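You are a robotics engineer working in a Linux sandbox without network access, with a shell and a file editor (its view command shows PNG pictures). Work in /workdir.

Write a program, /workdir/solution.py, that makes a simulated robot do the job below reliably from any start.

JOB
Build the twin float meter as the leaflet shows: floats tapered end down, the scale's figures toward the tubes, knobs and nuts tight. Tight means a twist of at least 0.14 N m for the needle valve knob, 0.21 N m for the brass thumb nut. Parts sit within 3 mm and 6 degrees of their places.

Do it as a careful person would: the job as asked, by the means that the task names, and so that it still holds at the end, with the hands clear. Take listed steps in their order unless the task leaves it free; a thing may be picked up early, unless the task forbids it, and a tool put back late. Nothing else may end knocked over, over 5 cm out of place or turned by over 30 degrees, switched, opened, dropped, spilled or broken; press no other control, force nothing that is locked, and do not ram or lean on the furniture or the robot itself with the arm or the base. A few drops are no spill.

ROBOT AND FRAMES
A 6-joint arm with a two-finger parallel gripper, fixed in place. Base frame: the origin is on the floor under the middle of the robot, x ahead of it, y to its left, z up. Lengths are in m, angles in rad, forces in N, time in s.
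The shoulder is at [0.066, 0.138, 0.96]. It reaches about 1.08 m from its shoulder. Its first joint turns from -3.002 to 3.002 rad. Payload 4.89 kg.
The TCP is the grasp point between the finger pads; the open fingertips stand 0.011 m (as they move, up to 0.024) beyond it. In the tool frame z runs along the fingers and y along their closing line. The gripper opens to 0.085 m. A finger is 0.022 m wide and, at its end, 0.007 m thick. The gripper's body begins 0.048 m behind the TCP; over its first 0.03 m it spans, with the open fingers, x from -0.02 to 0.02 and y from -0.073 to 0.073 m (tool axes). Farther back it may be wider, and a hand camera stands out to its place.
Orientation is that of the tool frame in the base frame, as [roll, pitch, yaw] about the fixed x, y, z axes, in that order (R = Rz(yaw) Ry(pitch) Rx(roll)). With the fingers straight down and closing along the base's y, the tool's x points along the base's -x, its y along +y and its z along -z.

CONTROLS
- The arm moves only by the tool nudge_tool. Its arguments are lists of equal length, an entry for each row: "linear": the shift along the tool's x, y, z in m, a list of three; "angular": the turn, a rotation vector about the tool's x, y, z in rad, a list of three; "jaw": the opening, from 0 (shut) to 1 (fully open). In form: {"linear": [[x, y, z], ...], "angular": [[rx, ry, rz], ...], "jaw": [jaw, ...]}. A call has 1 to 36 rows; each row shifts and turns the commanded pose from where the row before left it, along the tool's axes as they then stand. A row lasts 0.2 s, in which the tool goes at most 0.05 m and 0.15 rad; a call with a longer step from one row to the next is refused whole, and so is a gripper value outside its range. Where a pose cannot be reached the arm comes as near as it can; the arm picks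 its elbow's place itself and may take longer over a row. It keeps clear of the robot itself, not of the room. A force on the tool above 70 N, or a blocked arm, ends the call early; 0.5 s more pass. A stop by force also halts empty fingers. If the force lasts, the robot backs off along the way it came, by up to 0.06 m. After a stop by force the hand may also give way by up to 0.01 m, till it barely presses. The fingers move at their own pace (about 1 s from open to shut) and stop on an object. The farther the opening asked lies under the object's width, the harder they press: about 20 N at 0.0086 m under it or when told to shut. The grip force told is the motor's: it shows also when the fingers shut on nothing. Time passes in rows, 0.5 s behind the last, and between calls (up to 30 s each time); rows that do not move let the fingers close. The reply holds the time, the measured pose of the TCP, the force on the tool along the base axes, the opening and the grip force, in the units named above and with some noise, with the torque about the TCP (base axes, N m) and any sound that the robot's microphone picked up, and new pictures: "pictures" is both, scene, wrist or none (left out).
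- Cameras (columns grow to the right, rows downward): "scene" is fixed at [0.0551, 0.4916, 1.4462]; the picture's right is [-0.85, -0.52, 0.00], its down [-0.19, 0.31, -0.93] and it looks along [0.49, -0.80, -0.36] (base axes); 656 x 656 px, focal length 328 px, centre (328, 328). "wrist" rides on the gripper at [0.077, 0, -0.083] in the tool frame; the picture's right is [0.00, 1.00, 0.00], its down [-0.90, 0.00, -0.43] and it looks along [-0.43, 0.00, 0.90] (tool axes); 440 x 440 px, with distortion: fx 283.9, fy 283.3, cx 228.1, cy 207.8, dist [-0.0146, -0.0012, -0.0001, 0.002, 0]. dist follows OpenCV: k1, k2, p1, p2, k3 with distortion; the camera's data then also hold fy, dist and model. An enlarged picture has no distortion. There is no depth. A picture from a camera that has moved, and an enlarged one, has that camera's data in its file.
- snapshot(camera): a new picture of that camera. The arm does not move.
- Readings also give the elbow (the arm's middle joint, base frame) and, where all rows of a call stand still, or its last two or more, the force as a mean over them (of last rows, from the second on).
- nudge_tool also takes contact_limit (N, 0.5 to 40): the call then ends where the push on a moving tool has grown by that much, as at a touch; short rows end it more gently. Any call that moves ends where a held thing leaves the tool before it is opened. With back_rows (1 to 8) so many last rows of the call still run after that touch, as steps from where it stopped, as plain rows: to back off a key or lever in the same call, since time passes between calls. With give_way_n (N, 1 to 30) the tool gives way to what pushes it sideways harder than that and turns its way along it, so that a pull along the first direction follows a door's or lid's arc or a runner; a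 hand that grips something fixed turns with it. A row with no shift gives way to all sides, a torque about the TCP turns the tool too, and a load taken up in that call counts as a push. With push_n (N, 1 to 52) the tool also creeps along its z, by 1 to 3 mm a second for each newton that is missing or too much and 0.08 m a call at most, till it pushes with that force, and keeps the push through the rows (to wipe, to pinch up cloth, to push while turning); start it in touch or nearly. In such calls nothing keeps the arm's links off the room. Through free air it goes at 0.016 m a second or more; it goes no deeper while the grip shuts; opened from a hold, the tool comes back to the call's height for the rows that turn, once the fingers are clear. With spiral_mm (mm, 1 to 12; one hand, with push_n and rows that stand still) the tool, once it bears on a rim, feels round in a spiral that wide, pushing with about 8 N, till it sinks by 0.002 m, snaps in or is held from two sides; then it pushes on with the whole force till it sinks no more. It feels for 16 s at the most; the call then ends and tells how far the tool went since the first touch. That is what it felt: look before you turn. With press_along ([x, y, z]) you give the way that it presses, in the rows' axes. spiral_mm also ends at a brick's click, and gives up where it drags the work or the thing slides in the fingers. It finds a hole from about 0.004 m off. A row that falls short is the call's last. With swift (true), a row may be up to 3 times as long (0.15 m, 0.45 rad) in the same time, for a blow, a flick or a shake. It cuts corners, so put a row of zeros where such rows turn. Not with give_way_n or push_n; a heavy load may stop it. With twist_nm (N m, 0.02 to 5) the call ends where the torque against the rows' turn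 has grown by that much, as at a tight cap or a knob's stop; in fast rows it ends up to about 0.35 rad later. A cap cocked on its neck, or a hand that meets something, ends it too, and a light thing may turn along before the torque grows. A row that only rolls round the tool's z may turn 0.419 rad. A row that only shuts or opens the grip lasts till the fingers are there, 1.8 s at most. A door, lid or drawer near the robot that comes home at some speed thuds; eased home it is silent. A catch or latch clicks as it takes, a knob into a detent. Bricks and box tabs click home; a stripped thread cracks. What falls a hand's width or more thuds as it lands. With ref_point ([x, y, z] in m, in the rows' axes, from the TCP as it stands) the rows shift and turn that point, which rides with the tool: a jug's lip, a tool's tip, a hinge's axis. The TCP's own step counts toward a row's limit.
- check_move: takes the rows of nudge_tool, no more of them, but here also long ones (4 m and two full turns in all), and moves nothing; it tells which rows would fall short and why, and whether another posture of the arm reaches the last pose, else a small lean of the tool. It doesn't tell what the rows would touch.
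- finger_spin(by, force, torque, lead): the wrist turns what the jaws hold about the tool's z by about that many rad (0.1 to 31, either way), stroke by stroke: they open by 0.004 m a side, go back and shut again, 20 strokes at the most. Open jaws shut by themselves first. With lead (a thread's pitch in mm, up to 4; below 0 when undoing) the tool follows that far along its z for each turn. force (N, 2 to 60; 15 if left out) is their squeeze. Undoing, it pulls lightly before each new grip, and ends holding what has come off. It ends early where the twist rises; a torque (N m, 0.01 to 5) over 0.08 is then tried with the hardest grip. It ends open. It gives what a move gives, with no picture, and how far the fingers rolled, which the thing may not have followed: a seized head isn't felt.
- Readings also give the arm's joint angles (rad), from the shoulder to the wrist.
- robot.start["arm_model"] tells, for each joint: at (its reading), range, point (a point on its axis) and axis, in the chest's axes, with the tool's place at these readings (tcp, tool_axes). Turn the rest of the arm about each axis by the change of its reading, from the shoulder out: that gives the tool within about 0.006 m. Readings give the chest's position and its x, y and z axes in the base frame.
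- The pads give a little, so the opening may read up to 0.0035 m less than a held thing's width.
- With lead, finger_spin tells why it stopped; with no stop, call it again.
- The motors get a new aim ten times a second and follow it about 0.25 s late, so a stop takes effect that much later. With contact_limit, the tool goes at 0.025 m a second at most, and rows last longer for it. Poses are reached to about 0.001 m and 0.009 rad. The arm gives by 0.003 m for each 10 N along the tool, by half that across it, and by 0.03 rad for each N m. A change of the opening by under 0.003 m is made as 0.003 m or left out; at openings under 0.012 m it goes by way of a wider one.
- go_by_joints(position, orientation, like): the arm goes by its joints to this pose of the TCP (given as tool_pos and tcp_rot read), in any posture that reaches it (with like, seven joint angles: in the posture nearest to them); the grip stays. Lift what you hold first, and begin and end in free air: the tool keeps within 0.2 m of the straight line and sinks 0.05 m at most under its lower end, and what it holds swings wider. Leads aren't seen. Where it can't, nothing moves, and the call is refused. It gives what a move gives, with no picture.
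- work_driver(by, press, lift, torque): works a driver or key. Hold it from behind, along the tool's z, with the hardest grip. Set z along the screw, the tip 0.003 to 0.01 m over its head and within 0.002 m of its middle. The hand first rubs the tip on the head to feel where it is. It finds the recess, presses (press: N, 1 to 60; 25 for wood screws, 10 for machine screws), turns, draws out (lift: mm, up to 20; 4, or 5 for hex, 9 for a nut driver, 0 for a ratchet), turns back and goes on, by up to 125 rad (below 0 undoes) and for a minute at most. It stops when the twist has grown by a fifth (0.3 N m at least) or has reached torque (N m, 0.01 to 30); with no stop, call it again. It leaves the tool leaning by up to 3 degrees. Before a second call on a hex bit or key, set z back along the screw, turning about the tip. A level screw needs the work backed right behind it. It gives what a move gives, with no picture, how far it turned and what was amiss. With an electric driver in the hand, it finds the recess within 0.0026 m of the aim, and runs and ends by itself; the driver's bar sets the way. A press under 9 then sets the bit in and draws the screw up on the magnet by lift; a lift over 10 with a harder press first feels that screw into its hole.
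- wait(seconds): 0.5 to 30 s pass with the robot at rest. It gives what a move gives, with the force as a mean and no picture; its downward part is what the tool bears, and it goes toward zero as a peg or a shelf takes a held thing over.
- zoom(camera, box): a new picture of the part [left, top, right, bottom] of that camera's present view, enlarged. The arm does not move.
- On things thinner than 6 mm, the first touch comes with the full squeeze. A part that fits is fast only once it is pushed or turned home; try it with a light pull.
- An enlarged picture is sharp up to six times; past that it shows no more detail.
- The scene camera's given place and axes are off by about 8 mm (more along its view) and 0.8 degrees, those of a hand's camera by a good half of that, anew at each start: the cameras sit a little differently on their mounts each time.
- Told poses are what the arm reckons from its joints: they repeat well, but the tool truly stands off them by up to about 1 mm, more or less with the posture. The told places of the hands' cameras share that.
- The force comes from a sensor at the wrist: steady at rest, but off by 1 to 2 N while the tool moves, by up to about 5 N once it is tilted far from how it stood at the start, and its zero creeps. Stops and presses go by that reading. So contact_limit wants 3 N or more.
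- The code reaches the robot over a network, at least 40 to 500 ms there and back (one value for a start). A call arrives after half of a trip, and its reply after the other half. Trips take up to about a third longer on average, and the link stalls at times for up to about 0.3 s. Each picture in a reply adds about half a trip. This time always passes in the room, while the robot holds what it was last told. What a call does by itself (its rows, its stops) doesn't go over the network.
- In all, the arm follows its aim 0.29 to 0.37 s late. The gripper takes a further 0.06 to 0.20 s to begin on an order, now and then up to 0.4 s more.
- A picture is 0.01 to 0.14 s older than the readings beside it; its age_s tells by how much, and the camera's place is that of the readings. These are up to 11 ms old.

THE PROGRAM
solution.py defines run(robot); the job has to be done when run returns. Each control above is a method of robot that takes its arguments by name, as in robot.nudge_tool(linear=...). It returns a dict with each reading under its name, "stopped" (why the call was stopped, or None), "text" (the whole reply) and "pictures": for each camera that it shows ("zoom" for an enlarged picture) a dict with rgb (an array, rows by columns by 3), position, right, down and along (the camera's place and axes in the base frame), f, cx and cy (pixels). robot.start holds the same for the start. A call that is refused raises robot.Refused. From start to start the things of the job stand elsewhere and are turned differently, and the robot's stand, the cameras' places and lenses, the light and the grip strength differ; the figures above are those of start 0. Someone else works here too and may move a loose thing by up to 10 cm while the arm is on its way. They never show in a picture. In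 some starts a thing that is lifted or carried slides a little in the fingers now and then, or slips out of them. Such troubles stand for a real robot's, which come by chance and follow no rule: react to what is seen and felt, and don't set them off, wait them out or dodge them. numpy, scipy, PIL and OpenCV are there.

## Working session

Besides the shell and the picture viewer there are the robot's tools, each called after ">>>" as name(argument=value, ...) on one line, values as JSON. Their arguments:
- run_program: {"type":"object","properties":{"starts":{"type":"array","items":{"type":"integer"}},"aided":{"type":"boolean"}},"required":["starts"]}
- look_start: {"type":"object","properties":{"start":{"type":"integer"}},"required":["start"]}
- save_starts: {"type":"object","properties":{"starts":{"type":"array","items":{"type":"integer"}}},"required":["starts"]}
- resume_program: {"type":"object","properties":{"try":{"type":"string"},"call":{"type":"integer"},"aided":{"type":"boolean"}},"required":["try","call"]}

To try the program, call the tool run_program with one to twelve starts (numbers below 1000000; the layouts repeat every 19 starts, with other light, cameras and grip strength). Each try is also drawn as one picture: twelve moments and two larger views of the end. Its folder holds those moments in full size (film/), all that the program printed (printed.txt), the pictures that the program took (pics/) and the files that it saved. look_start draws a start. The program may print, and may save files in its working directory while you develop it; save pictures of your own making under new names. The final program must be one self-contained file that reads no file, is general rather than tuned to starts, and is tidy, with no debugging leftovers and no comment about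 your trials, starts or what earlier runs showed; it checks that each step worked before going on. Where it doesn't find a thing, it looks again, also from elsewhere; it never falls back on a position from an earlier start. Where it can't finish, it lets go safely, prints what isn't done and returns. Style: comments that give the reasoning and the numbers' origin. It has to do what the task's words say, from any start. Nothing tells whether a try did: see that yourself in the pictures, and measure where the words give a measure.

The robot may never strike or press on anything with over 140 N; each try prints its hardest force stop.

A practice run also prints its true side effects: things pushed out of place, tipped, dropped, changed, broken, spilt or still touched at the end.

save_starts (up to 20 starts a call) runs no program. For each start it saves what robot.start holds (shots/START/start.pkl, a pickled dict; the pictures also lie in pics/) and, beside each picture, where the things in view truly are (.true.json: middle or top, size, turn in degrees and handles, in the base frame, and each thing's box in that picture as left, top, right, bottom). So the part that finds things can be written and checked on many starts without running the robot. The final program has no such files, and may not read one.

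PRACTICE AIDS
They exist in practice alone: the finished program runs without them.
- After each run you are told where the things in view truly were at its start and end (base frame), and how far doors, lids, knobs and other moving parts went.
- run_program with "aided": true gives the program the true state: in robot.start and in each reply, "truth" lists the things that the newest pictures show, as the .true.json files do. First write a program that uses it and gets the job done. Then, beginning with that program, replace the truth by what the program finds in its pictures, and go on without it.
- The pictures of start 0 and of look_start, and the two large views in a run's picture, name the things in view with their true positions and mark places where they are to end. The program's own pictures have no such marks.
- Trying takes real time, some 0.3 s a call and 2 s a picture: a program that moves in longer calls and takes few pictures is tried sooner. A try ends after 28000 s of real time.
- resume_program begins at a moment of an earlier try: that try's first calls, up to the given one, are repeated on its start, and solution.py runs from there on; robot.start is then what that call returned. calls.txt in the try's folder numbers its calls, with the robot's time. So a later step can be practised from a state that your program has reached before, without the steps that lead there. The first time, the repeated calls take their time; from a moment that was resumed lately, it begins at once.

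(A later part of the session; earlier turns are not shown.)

```bash
cd /workdir; for s in 222 226 208 216; do echo "=== $s"; grep -E "TROUBLE|FOUND|FAILED|FITTED|TIGHT|DONE|STOPPED|plan|slot above|shove|Traceback" runs/025_start$s/log.txt | cut -c1-260 | head -70; done
```

```text
=== 222
   235  104 plan seat 0.52 grip [-0.0, -4.6, 93.2] 10 slant 10
   257  113 TROUBLE dropped on purpose []
   346  163 FOUND ([271.0, 56.0, 51.0], 35) true [([272.0, 49.0, 61.0], 35, 0)]
   346  163 plan seat 1.45 grip [-0.0, -6.1, 86.5] 30 slant 5
   349  165 TROUBLE it isn't where it was seen []
   526  282 FOUND None true [([272.0, 49.0, 61.0], 35, 0)]
   526  282 FAILED scale plate the scale plate wasn't found
   526  282 plan seat 0.53 grip [0.0, 4.6, 93.2] 10 slant 10
   558  291 TROUBLE dropped on purpose []
   590  303 FOUND ([117.0, -175.0, 12.0], 96) true [([119.0, -174.0, 9.0], 90, -3)]
   590  303 plan 0 7.87 grip [-0.0, -13.9, 49.9] 60 slant 37
   615  312 STOPPED stopped in row 7: the held thing left the tool; the commanded pose is now the measured one
   615  312 TROUBLE the arm was stopped on its way: stopped in row 7: the held thing left the tool; the commanded pose is now the measured one []
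   639  323 FOUND ([93.0, -160.0, 10.0], 99) true [([93.0, -159.0, 11.0], 98, -27)]
   639  323 plan 0 6.38 grip [-0.0, -11.1, 51.8] 60 slant 39
   683  340 slot above 13.6
   710  354 slot above 13.4
   733  365 slot above 13.6
   757  376 slot above -1.0
   773  383 FOUND ([270.0, 76.0, 56.0], 0) true [([271.0, 76.0, 56.0], 0, 180)]
   773  383 plan seat 0.53 grip [0.0, 4.6, 93.2] 10 slant 10
   827  406 slot above -0.1
   830  409 FITTED [([0.0, -17.0, 76.0], 0, 180)]
   873  426 slot above -0.2
   885  433 FOUND ([271.0, 22.0, 56.0], 3) true [([271.0, 23.0, 56.0], 2, 180)]
   885  433 plan seat 0.5 grip [0.0, 4.6, 93.2] 10 slant 7
   913  444 TROUBLE dropped on purpose []
   948  460 FOUND ([-2.0, -147.0, 2.0], 90) true [([-2.0, -146.0, 2.0], 90, 180)]
   948  460 plan 0 8.43 grip [-0.0, -15.7, 87.0] 60 slant 30
   995  478 slot above -0.5
  1011  485 FOUND ([270.0, 75.0, 56.0], 0) true [([271.0, 76.0, 56.0], 0, 0)]
  1011  485 plan seat 0.53 grip [0.0, 4.6, 93.2] 10 slant 10
  1059  503 slot above 0.4
  1063  506 FITTED [([-0.0, -17.0, 76.0], 0, 0)]
  1105  523 slot above 0.2
  1117  530 FOUND ([270.0, 20.0, 56.0], 0) true [([270.0, 20.0, 56.0], 0, 0)]
  1117  530 plan seat 0.53 grip [0.0, 4.6, 93.2] 10 slant 10
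  1141  539 TROUBLE dropped on purpose []
  1178  551 FOUND ([204.0, -114.0, 14.0], 92) true [([205.0, -114.0, 15.0], 92, 7)]
  1178  551 plan 0 6.02 grip [-0.0, -10.4, 76.0] 60 slant 32
  1227  569 slot above -1.3
  1243  576 FOUND ([271.0, 76.0, 56.0], 0) true [([271.0, 76.0, 56.0], 0, 180)]
  1243  576 plan seat 0.53 grip [0.0, 4.6, 93.2] 10 slant 10
  1299  598 slot above -1.3
  1302  601 FITTED [([0.0, -17.0, 76.0], 0, 180)]
  1348  621 slot above 14.6
  1374  633 slot above -0.2
  1394  642 FOUND ([270.0, 20.0, 56.0], 0) true [([270.0, 21.0, 56.0], 0, 180)]
  1394  642 plan seat 0.53 grip [0.0, 4.6, 93.2] 10 slant 10
  1424  653 TROUBLE dropped on purpose []
  1450  663 FOUND ([86.0, -131.0, 10.0], 90) true [([86.0, -130.0, 10.0], 90, 76)]
  1490  668 TROUBLE the fingers met something on the way down []
  1504  675 FOUND ([85.0, -132.0, 9.0], 90) true [([86.0, -132.0, 10.0], 90, 76)]
  1540  680 TROUBLE the fingers met something on the way down []
  1553  687 FOUND ([85.0, -134.0, 10.0], 90) true [([85.0, -134.0, 10.0], 90, 76)]
  1587  692 TROUBLE the fingers met something on the way down []
  1601  699 FOUND ([85.0, -135.0, 13.0], 92) true [([85.0, -134.0, 12.0], 90, 75)]
  1601  699 plan 4 4.41 grip [-0.0, -13.5, 66.0] 90 slant 14
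  1627  706 STOPPED stopped in row 1: the held thing left the tool; the commanded pose is now the measured one
  1629  707 TROUBLE the fingers shut to 0 mm []
  1655  717 FOUND ([88.0, -104.0, 11.0], 90) true [([88.0, -104.0, 12.0], 90, 83)]
  1692  722 TROUBLE the fingers met something on the way down []
  1706  729 FOUND ([88.0, -105.0, 11.0], 90) true [([88.0, -104.0, 12.0], 90, 84)]
  1743  734 TROUBLE the fingers met something on the way down []
  1766  743 FOUND ([88.0, -105.0, 11.0], 90) true [([88.0, -104.0, 12.0], 90, 84)]
  1806  748 TROUBLE the fingers met something on the way down []
  1820  755 FOUND ([88.0, -105.0, 11.0], 90) true [([88.0, -104.0, 11.0], 90, 84)]
  1858  760 TROUBLE the fingers met something on the way down []
  1872  767 FOUND ([88.0, -105.0, 11.0], 90) true [([88.0, -104.0, 12.0], 90, 84)]
  1912  772 TROUBLE the fingers met something on the way down []
=== 226
   289  118 plan seat 0.52 grip [-0.0, -4.6, 93.2] 10 slant 10
   312  127 TROUBLE dropped on purpose []
   344  141 slot above -0.6
   358  148 FOUND ([270.0, 80.0, 56.0], 0) true [([270.0, 79.0, 56.0], 0, -3)]
   358  148 plan seat 0.52 grip [-0.0, -4.6, 93.2] 10 slant 10
   408  166 slot above -0.2
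   412  169 FITTED [([-0.0, 34.0, 76.0], 0, 0)]
   459  186 slot above 0.1
   472  193 FOUND ([270.0, 79.0, 56.0], 0) true [([270.0, 78.0, 56.0], 0, -3)]
   472  193 plan seat 0.52 grip [-0.0, -4.6, 93.2] 10 slant 10
   494  202 TROUBLE dropped on purpose []
   506  208 FOUND ([277.0, 78.0, 64.0], 12) true [([277.0, 78.0, 63.0], 12, -3)]
   506  208 plan seat 0.72 grip [-0.0, -3.9, 89.3] 10 slant 15
   588  247 slot above 1.4
   592  250 FITTED [([-0.0, 34.0, 76.0], 0, 0)]
   639  267 slot above -0.5
   651  274 FOUND ([270.0, 79.0, 56.0], 0) true [([269.0, 77.0, 56.0], 0, -3)]
   651  274 plan seat 0.52 grip [-0.0, -4.6, 93.2] 10 slant 10
   674  283 TROUBLE dropped on purpose []
   794  341 FOUND ([48.0, -133.0, 53.0], 0) true [([48.0, -133.0, 52.0], 0, -1)]
   794  341 plan seat 0.51 grip [-0.0, -4.6, 93.2] 10 slant 10
   837  358 slot above 0.8
   841  361 FITTED [([-0.0, 34.0, 76.0], 0, 0)]
   885  377 slot above 13.5
   918  389 slot above -0.1
   931  396 FOUND ([270.0, 82.0, 56.0], 3) true [([269.0, 80.0, 56.0], 4, -3)]
   931  396 plan seat 0.57 grip [-0.0, -4.6, 93.2] 10 slant 13
   955  405 TROUBLE dropped on purpose []
   978  415 FOUND ([20.0, -124.0, 2.0], 90) true [([19.0, -125.0, 2.0], 90, -2)]
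   978  415 plan 2 9.55 grip [0.0, 14.9, 64.1] 70 slant 20
  1054  451 slot above 1.5
  1288  576 FOUND None true [([-0.0, -19.0, 76.0], 0, 0)]
  1288  576 FAILED scale plate the scale plate wasn't found
  1288  576 plan seat 0.53 grip [0.0, 4.6, 93.2] 10 slant 11
  1310  585 TROUBLE dropped on purpose []
  1343  597 FOUND ([4.0, -125.0, 2.0], 90) true [([4.0, -126.0, 2.0], 90, 0)]
  1343  597 plan 4 3.04 grip [0.0, 12.0, 86.0] 90 slant 0
  1413  619 FOUND ([21.0, -159.0, 2.0], 90) true [([21.0, -160.0, 2.0], 90, 90)]
  1413  619 plan 0 8.03 grip [0.0, 15.7, 87.0] 60 slant 30
  1461  637 slot above 0.2
  1475  644 FOUND ([270.0, 79.0, 56.0], 0) true [([270.0, 77.0, 56.0], 0, -3)]
  1475  644 plan seat 0.52 grip [0.0, 4.6, 93.2] 10 slant 10
  1504  655 TROUBLE the arm was stopped on its way: stopped in row 2: the force on the tool changed by as much as was asked; the commanded pose now lies on the row's line, as far along as the tool got []
  1609  718 slot above -1.7
  1622  725 FOUND ([270.0, 79.0, 56.0], 0) true [([269.0, 78.0, 56.0], 0, -3)]
  1622  725 plan seat 0.52 grip [0.0, 4.6, 93.2] 10 slant 10
  1652  736 TROUBLE the arm was stopped on its way: stopped in row 2: the force on the tool changed by as much as was asked; the commanded pose now lies on the row's line, as far along as the tool got []
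  1733  783 slot above -1.4
  1746  790 FOUND ([270.0, 78.0, 56.0], 0) true [([270.0, 77.0, 56.0], 0, -3)]
  1746  790 plan seat 0.52 grip [0.0, 4.6, 93.2] 10 slant 10
  1776  801 TROUBLE the arm was stopped on its way: stopped in row 2: the force on the tool changed by as much as was asked; the commanded pose now lies on the row's line, as far along as the tool got []
  1800  812 slot above -1.6
  1813  819 FOUND ([270.0, 78.0, 56.0], 0) true [([269.0, 77.0, 56.0], 0, -3)]
  1813  819 plan seat 0.52 grip [0.0, 4.6, 93.2] 10 slant 10
  1842  830 TROUBLE the arm was stopped on its way: stopped in row 2: the force on the tool changed by as much as was asked; the commanded pose now lies on the row's line, as far along as the tool got []
  1866  841 slot above -0.2
  1879  848 FOUND ([269.0, 77.0, 56.0], 0) true [([269.0, 77.0, 56.0], 0, -3)]
  1879  848 plan seat 0.52 grip [0.0, 4.6, 93.2] 10 slant 10
  1909  859 TROUBLE the arm was stopped on its way: stopped in row 2: the force on the tool changed by as much as was asked; the commanded pose now lies on the row's line, as far along as the tool got []
  1953  882 slot above -1.6
  1966  889 FOUND ([270.0, 78.0, 56.0], 1) true [([270.0, 77.0, 56.0], 0, -3)]
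  1966  889 plan seat 0.53 grip [0.0, 4.6, 93.2] 10 slant 10
  1996  900 TROUBLE the arm was stopped on its way: stopped in row 2: the force on the tool changed by as much as was asked; the commanded pose now lies on the row's line, as far along as the tool got []
  2026  915 slot above -0.3
  2039  922 FOUND ([269.0, 77.0, 56.0], 0) true [([269.0, 77.0, 56.0], 0, -3)]
  2039  922 plan seat 0.52 grip [0.0, 4.6, 93.2] 10 slant 10
  2070  933 TROUBLE the arm was stopped on its way: stopped in row 2: the force on the tool changed by as much as was asked; the commanded pose now lies on the row's line, as far along as the tool got []
  2101  948 slot above -1.7
  2101  948 Traceback (most recent call last):
Traceback (most recent call last):
=== 208
   219  104 plan seat 0.52 grip [-0.0, -4.6, 93.2] 10 slant 10
   249  116 TROUBLE dropped on purpose []
   272  126 FOUND ([83.0, -119.0, 8.0], 82) true [([83.0, -120.0, 9.0], 82, 5)]
   272  126 plan 2 5.12 grip [0.0, 10.9, 86.5] 70 slant 12
   340  151 slot above 0.3
   360  160 FOUND ([0.0, -18.0, 76.0], 0) true [([1.0, -18.0, 76.0], 0, 0)]
   360  160 plan 0 0.65 grip [0.0, 3.9, 89.3] 10 slant 10
   429  189 slot above 0.0
   441  196 FOUND ([257.0, 52.0, 56.0], 3) true [([257.0, 52.0, 56.0], 3, 0)]
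   441  196 plan seat 0.56 grip [-0.0, -4.6, 93.2] 10 slant 13
   519  234 slot above -0.0
   522  237 FITTED [([0.0, 34.0, 76.0], 0, 0)]
   567  254 slot above 0.2
   579  261 FOUND ([257.0, 52.0, 56.0], 3) true [([257.0, 51.0, 56.0], 3, 0)]
   579  261 plan seat 0.56 grip [-0.0, -4.6, 93.2] 10 slant 13
   601  270 TROUBLE dropped on purpose []
   763  384 FOUND None true [([147.0, -82.0, 62.0], 9, -1)]
   763  384 FAILED scale plate the scale plate wasn't found
   763  384 plan seat 0.54 grip [0.0, 4.6, 93.2] 10 slant 10
   803  396 TROUBLE dropped on purpose []
   834  408 FOUND ([59.0, -222.0, 2.0], 90) true [([59.0, -223.0, 2.0], 90, 0)]
   834  408 plan 0 8.38 grip [0.0, 15.7, 87.0] 60 slant 30
   876  421 STOPPED stopped in row 7: the held thing left the tool; the commanded pose is now the measured one
   876  421 TROUBLE the arm was stopped on its way: stopped in row 7: the held thing left the tool; the commanded pose is now the measured one []
   900  431 FOUND ([169.0, 9.0, 18.0], 90) true [([169.0, 8.0, 19.0], 90, -174)]
   928  436 shove [-11.5, -16.4, 0.0] [-0.2, -0.6, -0.4] [ 1.1 -1.6 -0.8]
   954  447 FOUND ([169.0, 8.0, 19.0], 90) true [([169.0, 8.0, 19.0], 90, -174)]
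   984  452 shove [-19.3, -5.2, 0.0] [-0.3, -0.4, 0.5] [-0.6 -1.6  2.2]
   996  459 FOUND ([155.0, 3.0, 20.0], 90) true [([155.0, 3.0, 21.0], 90, -169)]
   996  459 plan 0 3.55 grip [0.0, 7.0, 85.9] 60 slant 30
  1122  530 slot above 0.1
  1135  537 FOUND ([257.0, 49.0, 56.0], 0) true [([257.0, 48.0, 56.0], 0, 180)]
  1135  537 plan seat 0.53 grip [0.0, 4.6, 93.2] 10 slant 10
  1182  557 slot above -0.3
  1186  560 FITTED [([-0.0, -18.0, 76.0], 0, 180)]
  1235  581 slot above -0.1
  1247  588 FOUND ([257.0, -8.0, 56.0], 0) true [([257.0, -8.0, 56.0], 0, 180)]
  1247  588 plan seat 0.54 grip [0.0, 4.6, 93.2] 10 slant 10
  1276  600 TROUBLE dropped on purpose []
  1312  612 FOUND ([46.0, -106.0, 21.0], 67) true [([46.0, -107.0, 22.0], 67, -179)]
  1312  612 plan seat 2.93 grip [0.0, 7.8, 74.5] 60 slant 7
  1398  646 slot above 0.1
  1402  649 FITTED [([0.0, -18.0, 76.0], 0, 180)]
  1445  666 slot above 0.0
  1457  673 FOUND ([257.0, -8.0, 56.0], 0) true [([257.0, -8.0, 56.0], 0, 180)]
  1457  673 plan seat 0.54 grip [0.0, 4.6, 93.2] 10 slant 10
  1486  685 TROUBLE dropped on purpose []
  1505  693 FOUND ([58.0, -161.0, 51.0], 0) true [([58.0, -161.0, 52.0], 0, 180)]
  1505  693 plan seat 0.52 grip [0.0, 4.6, 93.2] 10 slant 10
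  1728  819 slot above -0.7
  1732  822 FITTED [([0.0, -18.0, 76.0], 0, 180)]
  1774  840 slot above 5.3
  1786  847 FOUND ([257.0, -8.0, 56.0], 0) true [([257.0, -8.0, 56.0], 0, 180)]
  1786  847 plan seat 0.54 grip [0.0, 4.6, 93.2] 10 slant 10
  1808  856 TROUBLE dropped on purpose []
  1839  868 FOUND ([66.0, -162.0, 52.0], 0) true [([67.0, -161.0, 52.0], 0, 180)]
  1839  868 plan seat 0.52 grip [0.0, 4.6, 93.2] 10 slant 10
  1885  885 slot above -0.5
  1889  888 FITTED [([0.0, -19.0, 76.0], 0, 180)]
  1931  905 slot above 0.0
  1943  912 FOUND ([257.0, -8.0, 56.0], 0) true [([258.0, -8.0, 56.0], 0, 180)]
  1943  912 plan seat 0.54 grip [0.0, 4.6, 93.2] 10 slant 10
  1968  922 TROUBLE dropped on purpose []
  1988  930 FOUND ([57.0, -160.0, 51.0], 0) true [([57.0, -161.0, 52.0], 0, 180)]
  1988  930 plan seat 0.52 grip [0.0, 4.6, 93.2] 10 slant 10
  2051  959 slot above -0.7
  2054  962 FITTED [([0.0, -18.0, 76.0], 0, 180)]
  2058  963 DONE 0 cpu 365
=== 216
   235  104 plan seat 0.53 grip [-0.0, -4.6, 93.2] 10 slant 10
   270  116 TROUBLE dropped on purpose []
   543  258 FOUND ([154.0, -160.0, 49.0], 95) true [([154.0, -159.0, 48.0], 95, 179)]
   566  264 shove [-34.9, 3.1, 0.0] [-0.5, 0.2, -0.6] [-0.4 -0.5  0.5]
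   589  275 FOUND ([95.0, -139.0, 20.0], 81) true [([95.0, -139.0, 20.0], 80, -71)]
   589  275 plan 0 4.07 grip [0.0, 9.5, 98.4] 30 slant 52
   707  338 slot above 0.4
   720  345 FOUND ([252.0, 53.0, 56.0], 0) true [([252.0, 53.0, 56.0], 0, -2)]
   720  345 plan seat 0.53 grip [-0.0, -4.6, 93.2] 10 slant 10
   771  363 slot above -0.1
   774  366 FITTED [([0.0, 34.0, 76.0], 0, 0)]
   829  387 slot above -0.1
   841  394 FOUND ([252.0, 53.0, 56.0], 0) true [([252.0, 53.0, 56.0], 0, -1)]
   841  394 plan seat 0.53 grip [-0.0, -4.6, 93.2] 10 slant 10
   873  406 TROUBLE dropped on purpose []
  1062  524 FOUND ([-2.0, -201.0, 2.0], 90) true [([-2.0, -200.0, 2.0], 90, -3)]
  1062  524 plan 3 8.48 grip [0.0, 14.9, 84.1] 70 slant 20
  1145  560 slot above 0.3
  1422  703 FOUND None true [([-1.0, -16.0, 76.0], 2, 180)]
  1422  703 FAILED scale plate the scale plate wasn't found
  1422  703 plan seat 0.53 grip [0.0, 4.6, 93.2] 10 slant 10
  1445  712 TROUBLE dropped on purpose []
  1457  718 FOUND ([189.0, -42.0, 56.0], 0) true [([189.0, -43.0, 56.0], 0, -2)]
  1457  718 plan seat 0.53 grip [0.0, 4.6, 93.2] 10 slant 10
  1488  729 TROUBLE the arm was stopped on its way: stopped in row 2: the force on the tool changed by as much as was asked; the commanded pose now lies on the row's line, as far along as the tool got []
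  1531  752 slot above -0.4
  1544  759 FOUND ([251.0, 53.0, 56.0], 0) true [([252.0, 53.0, 56.0], 0, -1)]
  1544  759 plan seat 0.53 grip [0.0, 4.6, 93.2] 10 slant 10
  1753  878 TROUBLE the arm was stopped on its way: stopped in row 2: the force on the tool changed by as much as was asked; the commanded pose now lies on the row's line, as far along as the tool got []
  1821  917 slot above -0.2
  1834  924 FOUND ([252.0, 53.0, 56.0], 0) true [([251.0, 53.0, 56.0], 0, -2)]
  1834  924 plan seat 0.53 grip [0.0, 4.6, 93.2] 10 slant 10
  1866  935 TROUBLE the arm was stopped on its way: stopped in row 2: the force on the tool changed by as much as was asked; the commanded pose now lies on the row's line, as far along as the tool got []
  1934  974 slot above -0.3
  1947  981 FOUND ([252.0, 53.0, 56.0], 0) true [([252.0, 52.0, 56.0], 0, -1)]
  1947  981 plan seat 0.53 grip [0.0, 4.6, 93.2] 10 slant 10
  1980  992 TROUBLE the arm was stopped on its way: stopped in row 2: the force on the tool changed by as much as was asked; the commanded pose now lies on the row's line, as far along as the tool got []
  2047 1031 slot above -0.0
  2060 1038 FOUND ([253.0, 52.0, 56.0], 0) true [([253.0, 53.0, 56.0], 0, -2)]
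  2060 1038 plan seat 0.53 grip [0.0, 4.6, 93.2] 10 slant 10
  2096 1049 TROUBLE the arm was stopped on its way: stopped in row 2: the force on the tool changed by as much as was asked; the commanded pose now lies on the row's line, as far along as the tool got []
  2101 1051 Traceback (most recent call last):
Traceback (most recent call last):
```

```bash
cd /workdir/dev; cat p80_finder.py
```

```text
# --------------------------------------------------------- finding the parts

# Till they are found, the things on the bench are taken to fill these boxes: the tallest loose
# part stands 108 mm high, the base's rods 184 mm and the leaflet, behind them, 270 mm.
UNSEEN_FIXTURES = Thing("fixtures", Shape([Box((-700, 700), (-400, 400), (0, 200)),
                                           Box((-700, 700), (50, 400), (0, 280))], [], opaque=[]))
UNSEEN_PARTS = Thing("loose parts", Shape([Box((-600, 600), (-320, 400), (0, 112))], [], opaque=[]))

# Places (m, in the base's frame) that are looked at from two sides each, and those sides' azimuths.
SURVEYS = ((((-0.33, -0.04), (0, -0.04), (0.33, -0.04)), (0.65, -0.65)),
           (((0.42, -0.12), (0.14, -0.14), (-0.14, -0.14), (-0.42, -0.12), (-0.36, 0.16), (0, 0.06), (0.36, 0.16)),
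            (1.2, -1.2)))

# The paints in the order in which they are looked for, the doubtful ones last, and the quality from
# which a finding is beyond doubt. Right ones reach 1.3 to 1.9, but only about 1 for glass.
SURE = {WHITE: 1.15, BLUE: 1.3, GREEN: 1.3, ORANGE: 1.3, YELLOW: 1.3, BRASS: 1.3, RED: 1.25, GLASS: 0.95, BLACK: 1.12}
DOUBT = 0.3  # a finding so far under that still counts if there is no better one
# In the meter other parts hide much of a part, so less is asked: least of the scale behind the
# tubes, most of the guard and the head, which are in full view.
IN_PLACE = {paint: {WHITE: 0.35, BLUE: 0.65}.get(paint, 0.5) * sure for paint, sure in SURE.items()}


class Finder:
    def __init__(self, world):
        self.world, self.eyes = world, Eyes(world)
        self.bench, self.outline = None, None

    @property
    def front(self):
        return self.bench.yaw - np.pi / 2

    def find_fixtures(self):
        """Finds the base, and calibrates the camera on it; then the leaflet, the trays and the parts."""
        world, eyes = self.world, self.eyes
        self.bench = UNSEEN_FIXTURES.pose = find_bench(world.robot.start["pictures"]["scene"])
        world.things = [UNSEEN_FIXTURES]
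        for aside in (0, 0.4, -0.4):
            overview = eyes.look(self.bench((0, -0.05, 0)), 2, self.front + aside, 0.25, 0.62)
            fit = spot_base(overview, self.bench, 0.25, 0.5)
            if fit.support > 0.35:
                break
        else:
            raise Trouble("the meter's base wasn't found")
        self.bench = UNSEEN_PARTS.pose = world.base.pose = level_pose((*fit.pose.p[:2], BENCH_HEIGHT), fit.pose.yaw)
        leaflet = Thing("leaflet", LEAFLET, spot_leaflet(overview, self.bench), LEAFLET_COATS)
        world.things = [UNSEEN_PARTS, leaflet]
        self.calibrate()
        self.bench, world.attitude = world.base.pose, world.base.pose.R
        leaflet.pose = spot_leaflet(overview, self.bench)

        views = self.survey(*SURVEYS[0])
        self.outline = bench_outline([overview] + views)
        tube_tray, frame_tray = (Thing("tray", fit.shape, fit.pose) for fit in spot_trays(overview, views, self.bench))
        world.things = [leaflet, tube_tray, frame_tray]
        balance(eyes.mount, views, [tube_tray, frame_tray])
        say('balance', eyes.mount.gain.round(2), round(eyes.mount.vividness, 2))  #D
        world.holders = [Seat([kind], at_mm(x, y, TRAY_FLOOR), tube_tray, 12)
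                         for kind, (x, y, _) in zip((WIDE_TUBE, NARROW_TUBE), TUBE_HOLDERS)]
        world.holders += [Seat([SCALE, GUARD], at_mm(0, y, TRAY_FLOOR), frame_tray, 16)
                          for y in (SCALE_HOLDER, GUARD_HOLDER)]
        # A scale that has fallen may be stood in the guard's slot, which is still free then, to be taken anew.
        world.holders.append(Seat([SCALE], at_mm(0, FRONT_SLOT, 24), world.base, 16))
        with self.wary():
            self.sort_out(views)

    def calibrate(self):
        """Looks at the base from far, near and all round: only so do a shift and a turn of the camera differ."""
        world, eyes, fits = self.world, self.eyes, []
        middle = world.base.pose((0, -0.008, 0.04))
        for aside, slant, distance in ((0, 0.25, 0.6), (1.4, 0.54, 0.34), (0, 0.69, 0.34), (-1.4, 0.54, 0.34),
                                       (-0.3, 0.3, 0.3), (0.7, 0.14, 0.34), (-0.7, 0.5, 0.45)):
            fit = spot_base(eyes.look(middle, 0.19, self.front + aside, slant, distance), world.base.pose, 0.04, 0.12)
            say("calib", round(fit.support, 2), mm(fit.pose.p - world.base.pose.p))  #D
            if fit.support > 0.45:
                fits.append(fit)
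            if len(fits) == 5:
                break
        if len(fits) < 3:
            raise Trouble("the meter's base wasn't seen well enough")
        world.base.pose = calibrate(eyes.mount, fits)
        say("mount", mm(eyes.mount.error.p), np.degrees(turn_vector(eyes.mount.error.R)).round(2), eyes.mount.gain.round(2))  #D

    @contextlib.contextmanager
    def wary(self):
        """While a part is missing it may stand anywhere, so the hand keeps above all of them."""
        self.world.withdraw(UNSEEN_PARTS.shape.high[2] + 20 * MM)
        self.world.things.append(UNSEEN_PARTS)
        try:
            yield
        finally:
            self.world.things.remove(UNSEEN_PARTS)

    def survey(self, places, asides):
        """Four enlarged pictures from each standpoint: the smallest part needs about 2 pixels a mm."""
        views = []
        for k, (x, y) in enumerate(places):
            for aside in asides[::(-1) ** k]:
                try:
                    self.eyes.face(self.bench((x, y, 0)), self.front + aside, 0.55, 0.5)
                except NoWay:
                    continue
                camera = self.eyes.camera_at(self.world.arm.pose)
                views += [self.eyes.zoom(camera((right, down, 0.5)), 0.25)
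                          for right in (-0.11, 0.11) for down in (-0.125, 0.085)]
        return views

    def missing(self, paint):
        return [part for part in self.world.parts if part.pose is None and part.kind.paint is paint]

    def sort_out(self, views):
        """Finds the missing parts that some views of the bench hint at."""
        for paint, sure in SURE.items():
            doubtful = []
            for place in self.likely_places(views, paint):
                finding = self.inspect(paint, place)
                if finding is not None and finding.quality > sure:
                    self.accept(finding)
                elif finding is not None:
                    doubtful.append(finding)
            for finding in sorted(doubtful, key=lambda f: -f.quality):
                if any(part.kind is finding.kind for part in self.missing(paint)) and self.is_new(finding.middle):
                    self.accept(finding)

    def loose_kinds(self, paint):
        return list(dict.fromkeys(p.kind for p in self.world.parts if p.on_base is None and p.kind.paint is paint))

    def is_new(self, place):
        return all(np.linalg.norm(part.middle - place) > 10 * MM for part in self.world.parts if part.pose is not None)

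    def likely_places(self, views, paint):
        """Yields places worth a close look, the likeliest first, for as long as a part of the paint is missing."""
        plan, tried = Plan(self.bench((0, 0.05, 0)), 0.6, 3 * MM), []
        on_bench = np.zeros(plan.places.shape[:2], np.uint8)
        cv2.fillConvexPoly(on_bench, np.rint((self.outline - plan.corner) / plan.cell).astype(np.int32), 1)
        # The guard's band may jut out over the edge by half the guard's length.
        on_bench = cv2.dilate(on_bench, np.ones((35, 35) if paint is BLUE else (5, 5)))
        # A part's middle is about 10 mm up, or 50 mm if it is tall or has fallen on the base.
        for height in (50, 10) if paint in (GLASS, WHITE) else (10, 50):
            if not self.missing(paint):
                return
            evidence, kinds = Evidence(views, self.world.standing()), [part.kind for part in self.missing(paint)]
            places = evidence.spots(paint, plan, BENCH_HEIGHT + height * MM, on_bench)
            if SCALE in kinds:
                # Upright it may show no white, but its red mark, which is then about twice as high as its middle.
                marks = evidence.spots(RED, plan, BENCH_HEIGHT + 2 * height * MM, on_bench, 3)
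                places += [mark - height * MM * EZ for mark in marks]
            places += [seat.pose(kind.shape.middle)
                       for seat in self.world.holders for kind in set(kinds) if kind in seat.kinds]
            guesses = [recognise(self.world, evidence, kind, place, False) for place in places for kind in set(kinds)]
            guesses = sorted((g for g in guesses if self.is_credible(g, 0.45)), key=lambda g: -g.quality)
            say("guesses", kinds[0].name, height, [(round(g.quality, 2), self.bench.local(g.middle).round(3).tolist()) for g in guesses[:5]])  #D
            looks = len(kinds) + 2
            for guess in guesses:
                if looks and self.missing(paint) and self.is_new(guess.middle) and all(
                        np.linalg.norm(guess.middle - place) > 15 * MM for place in tried):
                    looks -= 1
                    tried.append(guess.middle)
                    yield guess.middle

    def inspect(self, paint, place, again=True):
        """The loose part of a paint that close looks at a place show, if any."""
        kinds, views, best = self.loose_kinds(paint), [], None
        span = max(kind.shape.size for kind in kinds) + 0.035
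        # Starting on the side where the hand is saves a swing.
        side = np.sign(self.bench.local(self.eyes.camera_at(self.world.arm.pose).p - place + self.bench.p)[0]) or 1
        for aside, slant in ((0.7, 0.55), (-0.7, 0.42), (0, 0.72)):
            try:
                views.append(self.eyes.look(place, span, self.front + side * aside, slant, 0.3))
            except NoWay:
                continue
            if len(views) > 1:
                evidence = Evidence(views, self.world.standing())
                findings = list(filter(None, (recognise(self.world, evidence, kind, place) for kind in kinds)))
                best = max(findings, key=lambda f: f.quality, default=None)
                say("inspect", len(views), [show(f, self.bench) for f in findings])  #D
                keep("inspect", self.world, views=views, kinds=[k.name for k in kinds], place=place)  #D
                if not self.is_credible(best, SURE[paint] - 2 * DOUBT):
                    break
                if again and np.linalg.norm(best.middle - place) > 20 * MM:
                    # The pictures' edges may have cut it off.
                    return self.inspect(paint, best.middle, False)
                if best.quality > SURE[paint] + 0.1:
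                    break
                place = best.middle
        # Colour without edges is only a patch of the same paint.
        if not self.is_credible(best, SURE[paint] - DOUBT) or best.support < 0.17:
            return None
        if best.kind is SCALE:
            self.look_round(best, views)
        return best

    def look_round(self, scale, views):
        """Looks at both sides of a standing scale till its red corner shows. If not, it stands on its head."""
        world = self.world
        for pose in sorted(look_alikes(scale.pose), key=lambda pose: -pose.axis[2])[:2]:
            x, y, z = -pose.R[:, 1]
            if abs(z) < 0.85 and red_corner(world, views, pose) == 0 and red_corner(world, views, scale.pose) < 0.15:
                # In the guard's slot, only a steep view passes the stops.
                with contextlib.suppress(NoWay):
                    views.append(self.eyes.look(pose(RED_CORNER).mean(0), 0.22, np.arctan2(y, x), 0.42, 0.28))
                scale.pose = facing(world, views, SCALE, scale.pose)
                say("look round", show(scale, self.bench), [round(red_corner(world, views, p), 2) for p in look_alikes(scale.pose)], (self.bench.R.T @ scale.pose.R[:, 1]).round(1))  #D
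                keep("round", self.world, views=views, pose=scale.pose)  #D

    def margin(self, place):
        """How far a place is within the bench's edge."""
        return cv2.pointPolygonTest(self.outline, tuple(place[:2]), True)

    def is_credible(self, finding, quality):
        return finding is not None and finding.quality > quality and self.margin(finding.middle) > -5 * MM

    def accept(self, finding):
        """Gives the pose to a missing part of its kind; with none missing, someone has moved a known one."""
        parts = [part for part in self.world.parts if part.kind is finding.kind and part.on_base is None]
        min(parts, key=lambda p: 0 if p.pose is None else np.linalg.norm(p.middle - finding.middle)).pose = finding.pose

    def find(self, part, last_seen=None):
        """Looks for a part where it was last seen, then all over the bench, from ever more sides."""
        with self.wary():
            finding = None if last_seen is None else self.inspect(part.kind.paint, last_seen)
            if finding is not None and finding.quality > SURE[part.kind.paint] - DOUBT / 2:
                self.accept(finding)
            for places, asides in SURVEYS:
                if part.pose is None:
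                    self.sort_out(self.survey(places, asides))

    def check_base(self):
        """Corrects the base's pose by a picture from where the hand is. False if that doesn't show it there."""
        world = self.world
        view = self.eyes.zoom(world.base.pose((0, -0.01, 0.04)), 0.2)
        keep("base", world, views=[view])  #D
        others = [(part.shape, part.pose) for part in world.parts if part.on_base is not None]
        if world.held is not None:
            others.append((world.held.shape, world.arm.pose @ world.in_hand))
        # A right fit finds 0.5 to 0.9 of the edges; one that is off along a side still finds up to 0.4.
        for search, enough in ((3, 0.5), (12, 0.42)):
            fit = Fit([view], BASE, world.base.pose, (search / 2, 2, 1.5, 1, 1, 0.8), LEVEL, others, search)
            say("base", mm(fit.pose.p - world.base.pose.p), round(np.degrees(fit.pose.yaw - world.base.pose.yaw), 2), round(fit.support, 2), fit.points)  #D
            if fit.support > enough:
                world.move_base(fit.pose)
                return True
        return False

    def mounted_pose(self, views, part, poses):
        """The pose near one of some poses in the meter at which the views show a part, if they do."""
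        if not views:
            return None
        eye, middle = np.mean([view.camera.p for view in views], 0), poses[0](part.shape.middle)
        known = []
        for thing in self.world.standing(part):
            # Only what is opaque and nearer hides the part's paint.
            hides = isinstance(thing, Part) and thing.kind.coats[0].paint not in (GLASS, PANE) and (
                np.linalg.norm(thing.middle - eye) < np.linalg.norm(middle - eye))
            known.append(Thing(thing.name, thing.shape, thing.pose, thing.coats if hides else ()))
        evidence = Evidence(views, known)
        if part.kind.plate:
            poses = [pose for upright in poses for pose in leaning(upright)] + cocked(poses[0])
        best = max((Finding(evidence, views, part.kind, pose, (5, 5, 0.2, 1e3, 1e3, 1e3), 3) for pose in poses),
                   key=lambda finding: finding.quality)
        say("mounted", len(views), show(best, self.world.base.pose), mm(best.pose.p - poses[0].p))  #D
        return best.pose if best.quality > IN_PLACE[part.kind.paint] else None

    def find_base(self):
        """Looks for the base from high above: someone may have moved it."""
        world = self.world
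        for aside in (0, 0.8, -0.8):
            self.eyes.face(world.base.pose.p, self.front + aside, 0.2, 0.46)
            if self.check_base():
                return
            before = world.base.pose
            fit = spot_base(self.eyes.zoom(before.p, 0.42), before, 0.12, 0.8)
            world.move_base(level_pose((*fit.pose.p[:2], BENCH_HEIGHT), fit.pose.yaw))
            if self.check_base():
                return
            world.move_base(before)
        raise Trouble("the meter's base wasn't found again")

    def free_spot(self, part):
        """The roomiest place on the bare bench before the base, where a part can be stood or laid."""
        places = self.bench([(x, y, 0) for x in np.arange(-0.2, 0.21, 0.02) for y in np.arange(-0.22, -0.11, 0.015)])
        things = self.world.standing(part)
        # Low things such as a tray's rim hinder the hand less than tall ones.
        room = np.min([np.maximum(solid.distance(thing.pose.local(places + 2 * MM * EZ)), 0)
                       * (1.6 if solid.high[2] < 13 * MM else 1)
                       for thing in things for solid in thing.shape.solids], 0)
        return places[np.minimum(room, [self.margin(place) for place in places]).argmax()]
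```

```bash
cd /workdir/dev; cat p85_hands.py
```

```text
# ------------------------------------------------------------------ handling

TOUCH = 4.0  # N: a light touch that is still well above the sensor's noise in motion
HOVER = 10 * MM
LEVEL_HAND = 1.0  # rad off the vertical, beyond which the camera tells little of where the base stands

# Where to try again (mm) when a part meets the rim. Round holes have about 1.3 mm of play and
# chamfer; a slot has 0.3 mm and no chamfer, but only the way across it matters at first.
ROUND_TRIES = [np.zeros(3)] + [1.8 * MM * heading(np.radians(a)) for a in (0, 180, 60, 240, 120, 300)]
SLOT_TRIES = [np.zeros(3)] + [s * y * MM * EY
                              for y in (0.45, 0.9, 0.2, 1.35, 0.7, *np.arange(1.8, 4.6, 0.45)) for s in (1, -1)]


class Hands:
    """Takes parts up and puts them into seats, by sight and then by feel."""

    def __init__(self, world, finder):
        self.world, self.arm, self.finder, self.eyes = world, world.arm, finder, finder.eyes
        self.sag = 0.0  # how much lower the held part is felt to hang than it looks

    def holds(self, part):
        # The pads give, so the opening reads up to 3.5 mm under the width.
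        return -3.5 * MM < self.arm.gap - part.kind.width < 2 * MM

    def check_hold(self):
        if not self.holds(self.world.held):
            raise Trouble("it slipped out of the fingers")

    def stopovers(self, part):
        """Where a part may be put down to be taken anew: upright if possible, else lying, else as it is."""
        kind, spot = part.kind, self.finder.free_spot(part)

        def on_bench(R, lift=0.0):
            R = turn(self.finder.bench.yaw * EZ) @ R
            return Seat([kind], rest(self.world, kind, Pose(spot - R @ kind.shape.middle, R)).shifted(lift * EZ))

        def lying(side):
            return [turn(yaw * EZ) @ turn(side * np.pi / 2 * EX) for yaw in np.radians((90, 270, 0, 180))]

        if not kind.plate:
            as_it_is = turn(-self.finder.bench.yaw * EZ) @ part.pose.R
            return [on_bench(R) for R in [np.eye(3)] + lying(1) * kind.turned + [as_it_is]]
        holders = [holder for holder in self.world.holders if kind in holder.kinds
                   and all(other.distance(holder.pose((0, 0, 0.05))) > 3 * MM for other in self.world.standing(part))]
        slots = [Seat([kind], holder.local @ level_pose((0, 0, 0), yaw), holder.carrier, holder.depth / MM)
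                 for holder in holders for yaw in (0, np.pi)]
        # The wrist can't always give it half a turn in one move, so it may be stood on its edge halfway.
        halfway = [on_bench(turn(s * np.pi / 2 * EZ)) for s in (-1, 1) if part.pose.axis[2] > 0.95]
        # It is laid face up if possible, and let go a little above the bench, so that the pads may reach round it.
        ways = lying(1) + lying(-1) if part.pose.R[2, 1] > 0.5 else lying(-1) + lying(1)
        return slots[:1] + halfway + slots[1:] + [on_bench(R, 6 * MM) for R in ways]

    def advance(self, part, seat):
        """Takes a part to its seat or, if no good grip suits both ends, a stage nearer. True if it is in."""
        def is_at(pose):
            return (np.linalg.norm(pose.p - part.pose.p) < 0.03 and angle(pose.axis, part.pose.axis) < 0.4
                    and (part.kind is not SCALE or angle(pose.R[:, 1], part.pose.R[:, 1]) < 0.8))

        stopovers = self.stopovers(part)
        # Only those help that are better than where it is.
        useful = list(itertools.takewhile(lambda stopover: not is_at(stopover.pose), stopovers))
        slots, places = [s for s in useful if s.depth], [s for s in useful if not s.depth]
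        # A move that costs 6 has a weak grip and passes within a millimetre or two of several things.
        # To stand up a plate that lies in the open costs 8 or 9.
        goals = [(seat, 3)] * bool(slots) + [(slot, 11.5) for slot in slots] + [(seat, 6)]
        for goal, limit in goals + [(goal, np.inf) for goal in places + slots + [seat]]:
            move = plan_move(self.world, part, goal.pose, limit)
            if move.take is not None:
                break
        else:
            self.shove(part)
            return False
        say("plan", "seat" if goal is seat else stopovers.index(goal), round(move.cost, 2), "grip", mm(move.grip.tool.p), round(np.degrees(angle(move.grip.tool.axis, -EZ))), "slant", round(np.degrees(angle(move.take.pose.axis, -EZ))))  #D
        if goal.carrier is self.world.base and angle(move.grip.tool.axis, -EZ) > LEVEL_HAND - 0.2:
            self.finder.find_base()
        self.pick(part, move)
        for goal in [goal] + stopovers:
            with contextlib.suppress(NoWay):
                self.deliver(goal)
                return goal is seat
        raise Trouble("there is no room to put it down")

    def shove(self, part):
        """Pushes a part that can't be taken where it is toward more room, too lightly to drag the base along."""
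        stroke = plan_shove(self.world, part, self.finder.margin)
        if stroke is None:
            raise NoWay("there is no room to take it")
        start, end = stroke
        self.world.travel(start.shifted(STANDOFF * EZ), 0)
        self.reach_down(start)
        self.arm.line(end, 0.003, contact_limit=TOUCH + 1)
        say("shove", mm(self.finder.bench.R.T @ (end.p - start.p)), mm(self.arm.pose.p - end.p), self.arm.force.round(1))  #D
        part.pose = part.pose.shifted(self.arm.pose.p - start.p)
        self.arm.rise(STANDOFF)

    def reach_down(self, goal):
        """Lowers the open fingers round a part. The force reading wavers while the tool moves, so
        only a second stop at the same height counts as a touch."""
        arm = self.arm
        arm.follow([goal.shifted(STANDOFF * EZ)], rest=0)
        for _ in range(4):
            before = arm.pose.p[2]
            if arm.line(goal, 0.005, contact_limit=TOUCH + 1):
                return
            say("reach stop", mm(arm.pose.p - goal.p), arm.force.round(1))  #D
            if before - arm.pose.p[2] < 0.7 * MM:
                break
        if arm.pose.p[2] - goal.p[2] > 2 * MM:
            raise Trouble("the fingers met something on the way down")
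        arm.rise(MM)

    def touch_down(self, take, width):
        """Feels for the floor beside a lying plate, and rises only by the reach that the fingers gain as they shut."""
        gain = (fingertip(self.arm.gap) - fingertip(width)) * take.axis[2]
        free = self.arm.line(take.shifted(-(gain + 3 * MM) * EZ), 0.001, contact_limit=TOUCH)
        say("touch down", free, mm(self.arm.pose.p - take.p), mm(gain), self.arm.force.round(1))  #D
        self.arm.line(take if free else self.arm.aim.shifted(gain * EZ), 0.002)

    def pick(self, part, move):
        world, arm, kind = self.world, self.arm, part.kind
        part.pose = move.start
        world.travel(move.take.pose.shifted(STANDOFF * EZ), move.take.gap)
        view = self.eyes.zoom(part.middle, kind.shape.size + 0.025)
        seen = Finding(Evidence([view], world.standing(part)), [view], kind, part.pose,
                       (0, 0, 1e3, 1e4, 1e4, 1e4 * kind.turned), 4)
        say("hover", show(seen, self.finder.bench), mm(seen.middle - part.middle))  #D
        keep("hover", world, views=[view], part=part.name, pose=part.pose)  #D
        # In the hand's shadow the colours may fail; then the edges are enough.
        shows = seen.quality > 0.6 * SURE[kind.paint] or seen.support > 0.35
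        if not shows or np.linalg.norm(seen.middle - part.middle) > 5 * MM:
            raise Trouble("it isn't where it was seen")
        take, part.pose = seen.pose @ part.pose.inverse() @ move.take.pose, seen.pose
        world.failed.append(take)
        self.reach_down(take)
        if kind.plate and abs(part.pose.R[2, 1]) > 0.85:
            self.touch_down(take, kind.width)
        arm.set_gap(0)
        say("shut", mm(arm.gap), arm.reply["grip_force"], arm.force)  #D
        if not self.holds(part):
            shut = arm.gap
            arm.set_gap(max(move.take.gap, shut + 4 * MM))
            raise Trouble(f"the fingers shut to {shut / MM:.0f} mm")
        # The pads have pushed the part to their middle and set it square between them.
        tool = part.pose.inverse() @ arm.pose
        closing = unit(tool.R[:, 1] * [1, 1, 0]) if kind.turned else np.round(tool.R[:, 1])
        tool = tool.turned(swing(tool.R[:, 1], closing), tool.p)
        world.held, world.in_hand, self.sag = part, tool.shifted(-closing * (closing @ tool.p)).inverse(), 0.0
        arm.rise(STANDOFF)
        self.check_hold()
        world.failed.clear()
        if not kind.plate:
            self.look_in_hand()

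    def look_in_hand(self):
        """Corrects the held part's pose in the fingers. False if it has slid noticeably."""
        world, part, tool = self.world, self.world.held, self.arm.pose
        self.check_hold()
        shape, was = part.shape, tool @ world.in_hand
        view = self.eyes.zoom(was(shape.middle), shape.size + 0.012)
        others = [(thing.shape, thing.pose) for thing in world.standing() if thing.distance(was(shape.middle)) < 0.1]

        def refit(sinking, lean=None):
            pose = was.shifted(-sinking * EZ)
            if lean is None:
                return Fit([view], shape, pose, (2, 2, 1.5, 1, 1, 0.8, 0.6), (1, 0.2, 8, 60, 40, 20),
                           others, axes=tool.R)
            return Fit([view], shape, pose.turned(lean * tool.R[:, 1], tool.p), (4, 3, 2, 2, 1.5, 1, 1, 0.8, 0.6),
                       (0, 0.2, 0, 20, 0, 10), others, 6, tool.R)

        # One picture tells little of depth and tilt, so the simplest account gets a lead:
        # it sits as gripped, or it has sunk straight down, or it has also swung between the pads.
        fit, slide = refit(0), min(np.ptp(part.kind.band), 25 * MM)
        sinkings = np.arange(0, slide, 2 * MM) if fit.support < WELL_SEEN else [0]
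        leans = np.arange(-0.3, 0.31, 0.06) if shape.size > 0.1 else (0, -0.12, 0.12, -0.3, 0.3)
        accounts = ([(0.14, fit)] + [(0.1, refit(sinking)) for sinking in sinkings[1:]]
                    + [(0, refit(sinking, lean)) for sinking in sinkings[::3] for lean in leans])
        _, best = max(accounts, key=lambda a: a[0] + a[1].support * min(a[1].points / max(0.8 * fit.points, 1), 1)
                      - 0.003 * np.linalg.norm(a[1].pose.p - was.p) / MM)
        say("inhand", round(fit.support, 2), fit.points, round(best.support, 2), best is fit, mm(tool.local(best.pose.p) - world.in_hand.p), np.degrees(turn_vector(best.pose.R @ was.R.T) @ tool.R).round(1), "gap", mm(self.arm.gap))  #D
        keep("inhand", world, views=[view], part=part.name, pose=was, fit=best.pose)  #D
        part.pose, world.in_hand = best.pose, tool.inverse() @ best.pose
        return apart(part.kind, best.pose, was) < 2.5 * MM

    def deliver(self, seat):
        """Brings the held part into a seat, and lets go only once it is in."""
        world, arm, part = self.world, self.arm, self.world.held
        slotted = part.kind.plate and seat.depth > 0
        keeps_face = np.array([True, False]) if part.kind is SCALE else True
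        for _ in range(5):
            # On the bare bench the fingertips may touch first; the part then drops the last bit.
            place = seat.pose.shifted(2 * MM * EZ) if seat.depth == 0 else seat.pose
            stance = best_stance(world, Grip(part.kind, world.in_hand.inverse()), place, world.obstacles(), keeps_face)
            if stance.pose is None:
                raise NoWay("there is no room for the hand")
            hover = stance.pose.shifted((seat.depth + HOVER + max(self.sag, 0)) * EZ)
            # Before the lines of a slot a plate's edges are easily mistaken, so it is looked at elsewhere.
            world.travel(self.over_bench(hover) if slotted else hover)
            if not self.look_in_hand():
                self.sag = 0.0
                continue
            if slotted:
                world.travel(hover)
            if seat.carrier is world.base and angle(hover.axis, -EZ) < LEVEL_HAND:
                before, seen = seat.pose, self.finder.check_base()
                if not seen:
                    self.finder.find_base()
                if np.linalg.norm(seat.pose.p - before.p) > 3 * MM:
                    continue
                if not seen:
                    world.travel(hover)
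            home = self.homing(seat.pose.shifted(self.sag * EZ))
            if self.slot_in(home, seat) if slotted else self.feel_in(home, seat.depth, ROUND_TRIES):
                if part.kind in THREADS and seat.carrier is world.base:
                    self.start_thread(seat.pose.p)
                part.pose = arm.pose @ world.in_hand
                arm.set_gap(stance.gap)
                world.held = None
                arm.rise(STANDOFF)
                return
        raise Trouble("it doesn't go into its place")

    def over_bench(self, pose):
        """The tool's pose shifted to where the held part hangs low over the bare bench, if there is room."""
        world = self.world
        shift = self.finder.free_spot(world.held) - (pose @ world.in_hand).p
        poses = (pose.shifted(shift + height * EZ) for height in np.arange(0.025, 0.2, 0.025))
        return next((p for p in poses if world.clearance(p, world.moving_balls(), world.obstacles()) > 10 * MM), pose)

    def homing(self, goal):
        """The tool's pose, nearest to its present one, at which the held part is at a goal."""
        now = self.arm.aim @ self.world.in_hand
        if self.world.held.kind.turned:
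            R = turn(swing(now.axis, goal.axis)) @ now.R
        else:
            R = max(goal.R, goal.R @ turn(np.pi * EZ), key=lambda R: np.trace(R @ now.R.T))
        return Pose(goal.p, R) @ self.world.in_hand.inverse()

    def lower(self, height, force=TOUCH):
        """Lowers the held part till it rests, or the TCP is at a height. After each stop the arm
        starts anew from where it is, so it follows a chamfer."""
        arm = self.arm
        for _ in range(8):
            before = arm.pose.p[2]
            free = arm.line(arm.aim.shifted((height - arm.aim.p[2]) * EZ), 0.002, contact_limit=force)
            say("  lower", free, mm(arm.pose.p[2] - height), arm.force.round(1), arm.torque.round(2), mm(arm.pose.p - arm.aim.p))  #D
            self.check_hold()
            if free or before - arm.pose.p[2] < 0.7 * MM:
                return

    def feel_in(self, home, depth, tries, beyond=3 * MM):
        """Lowers the part at places round the tool's pose `home`, till it sinks below the rim."""
        arm = self.arm
        for offset in tries:
            if arm.line(home.shifted(offset + (depth + 4 * MM) * EZ), 0.01, rest=1, contact_limit=2 * TOUCH):
                self.lower(home.p[2] - beyond)
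            if arm.pose.p[2] - home.p[2] > depth + 2.5 * MM:
                # It touches above the rim, so it has slid in the fingers.
                say("touch above the rim", mm(arm.pose.p[2] - home.p[2]))  #D
                self.sag += arm.pose.p[2] - home.p[2] - depth
                arm.rise(HOVER)
                break
            if 3 * MM < arm.pose.p[2] - home.p[2] < depth - 8 * MM:
                # It is in, but binds on a long way down, as the head does on the rods.
                self.lower(home.p[2] - beyond, 2 * TOUCH)
            say("feel", mm(offset), "above", mm(self.arm.pose.p[2] - home.p[2]), "off", mm((self.arm.pose @ self.world.in_hand).p - (home @ self.world.in_hand).p))  #D
            if arm.pose.p[2] - home.p[2] < max(depth / 2, depth - 8 * MM, 3 * MM):
                return True
            arm.rise(home.p[2] + depth + 4 * MM - arm.aim.p[2])
        return False

    def slot_in(self, home, seat):
        """Feeds a plate in by one corner, draws that to the slot's end, and rights the plate about it.

        So only the way across the slot has to be found; its walls then turn the plate square.
        """
        arm, slot, dip, inset = self.arm, seat.pose, 6 * MM, 3 * MM
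        along, lift = slot.R[:, 0], seat.depth - dip
        corner = slot((40 * MM, 0, lift))
        tip = 0.11 * slot.R[:, 1]  # this keeps the other corner 2.8 mm above the rim
        tipped = home.shifted(lift * EZ).turned(tip, corner).shifted(-inset * along)
        if not self.feel_in(tipped, dip, [slot.R @ offset for offset in SLOT_TRIES], beyond=0):
            return False
        if seat.carrier is not self.world.base:
            # A holder's slot has play enough along its length.
            arm.line(arm.aim.shifted(inset * along), 0.001)
        elif arm.line(arm.aim.shifted(3 * inset * along), 0.001, contact_limit=TOUCH - 1):
            # No end was met, so the corner is still above the rim.
            say("no slot end")  #D
            self.sag -= dip
            arm.rise(seat.depth)
            return False
        corner = (arm.aim @ tipped.inverse())(corner - inset * along)
        say("slot end", bool(arm.stopped), mm(slot.local(corner)), arm.force.round(1))  #D
        start = arm.aim
        arm.follow([start.turned(-t * tip, corner) for t in np.arange(1, 9) / 8], contact_limit=2 * TOUCH)
        say("righted", bool(arm.stopped), arm.force.round(1), arm.torque.round(2), mm(slot.local((arm.pose @ self.world.in_hand).p)))  #D
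        self.lower(home.p[2] - 6 * MM)
        say("slot above", mm(arm.pose.p[2] - home.p[2]))  #D
        if -4 * MM < arm.pose.p[2] - home.p[2] < seat.depth / 2:
            return True
        arm.rise(seat.depth)
        return False

    def start_thread(self, centre):
        """A first bit of a turn makes the thread catch, so that the part can't topple when it is let go."""
        world, arm = self.world, self.arm
        balls, obstacles = swept_balls(round(world.held.kind.width / MM) + 11, round(arm.gap / MM)), world.obstacles()
        poses = (arm.aim.turned(-a * EZ, centre) for a in np.arange(0.08, 0.5, 0.08))
        arm.follow(list(itertools.takewhile(lambda pose: world.clearance(pose, balls, obstacles) > 2 * MM, poses)))
        world.held.turning = 0.0
        say("start thread", arm.force.round(1), arm.torque.round(2))  #D

    def recover(self, part):
        """After a trouble, leaves the hand empty and clear. Gives the place where the part was last seen."""
        world, arm = self.world, self.arm
        if world.held is part and self.holds(part):
            arm.rise(STANDOFF)
            for stopover in self.stopovers(part):
                if world.held is part and self.holds(part):
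                    with contextlib.suppress(Trouble):
                        self.deliver(stopover)
        if world.held is part:
            part.pose = arm.pose @ world.in_hand
            if self.holds(part):
                with contextlib.suppress(Trouble):
                    self.lower(world.bench_height)
                arm.set_gap(arm.gap + 6 * MM)
            world.held = None
        arm.rise(STANDOFF)
        return np.r_[part.middle[:2], min(part.middle[2], world.floor(part.middle) + part.shape.size / 3)]
```

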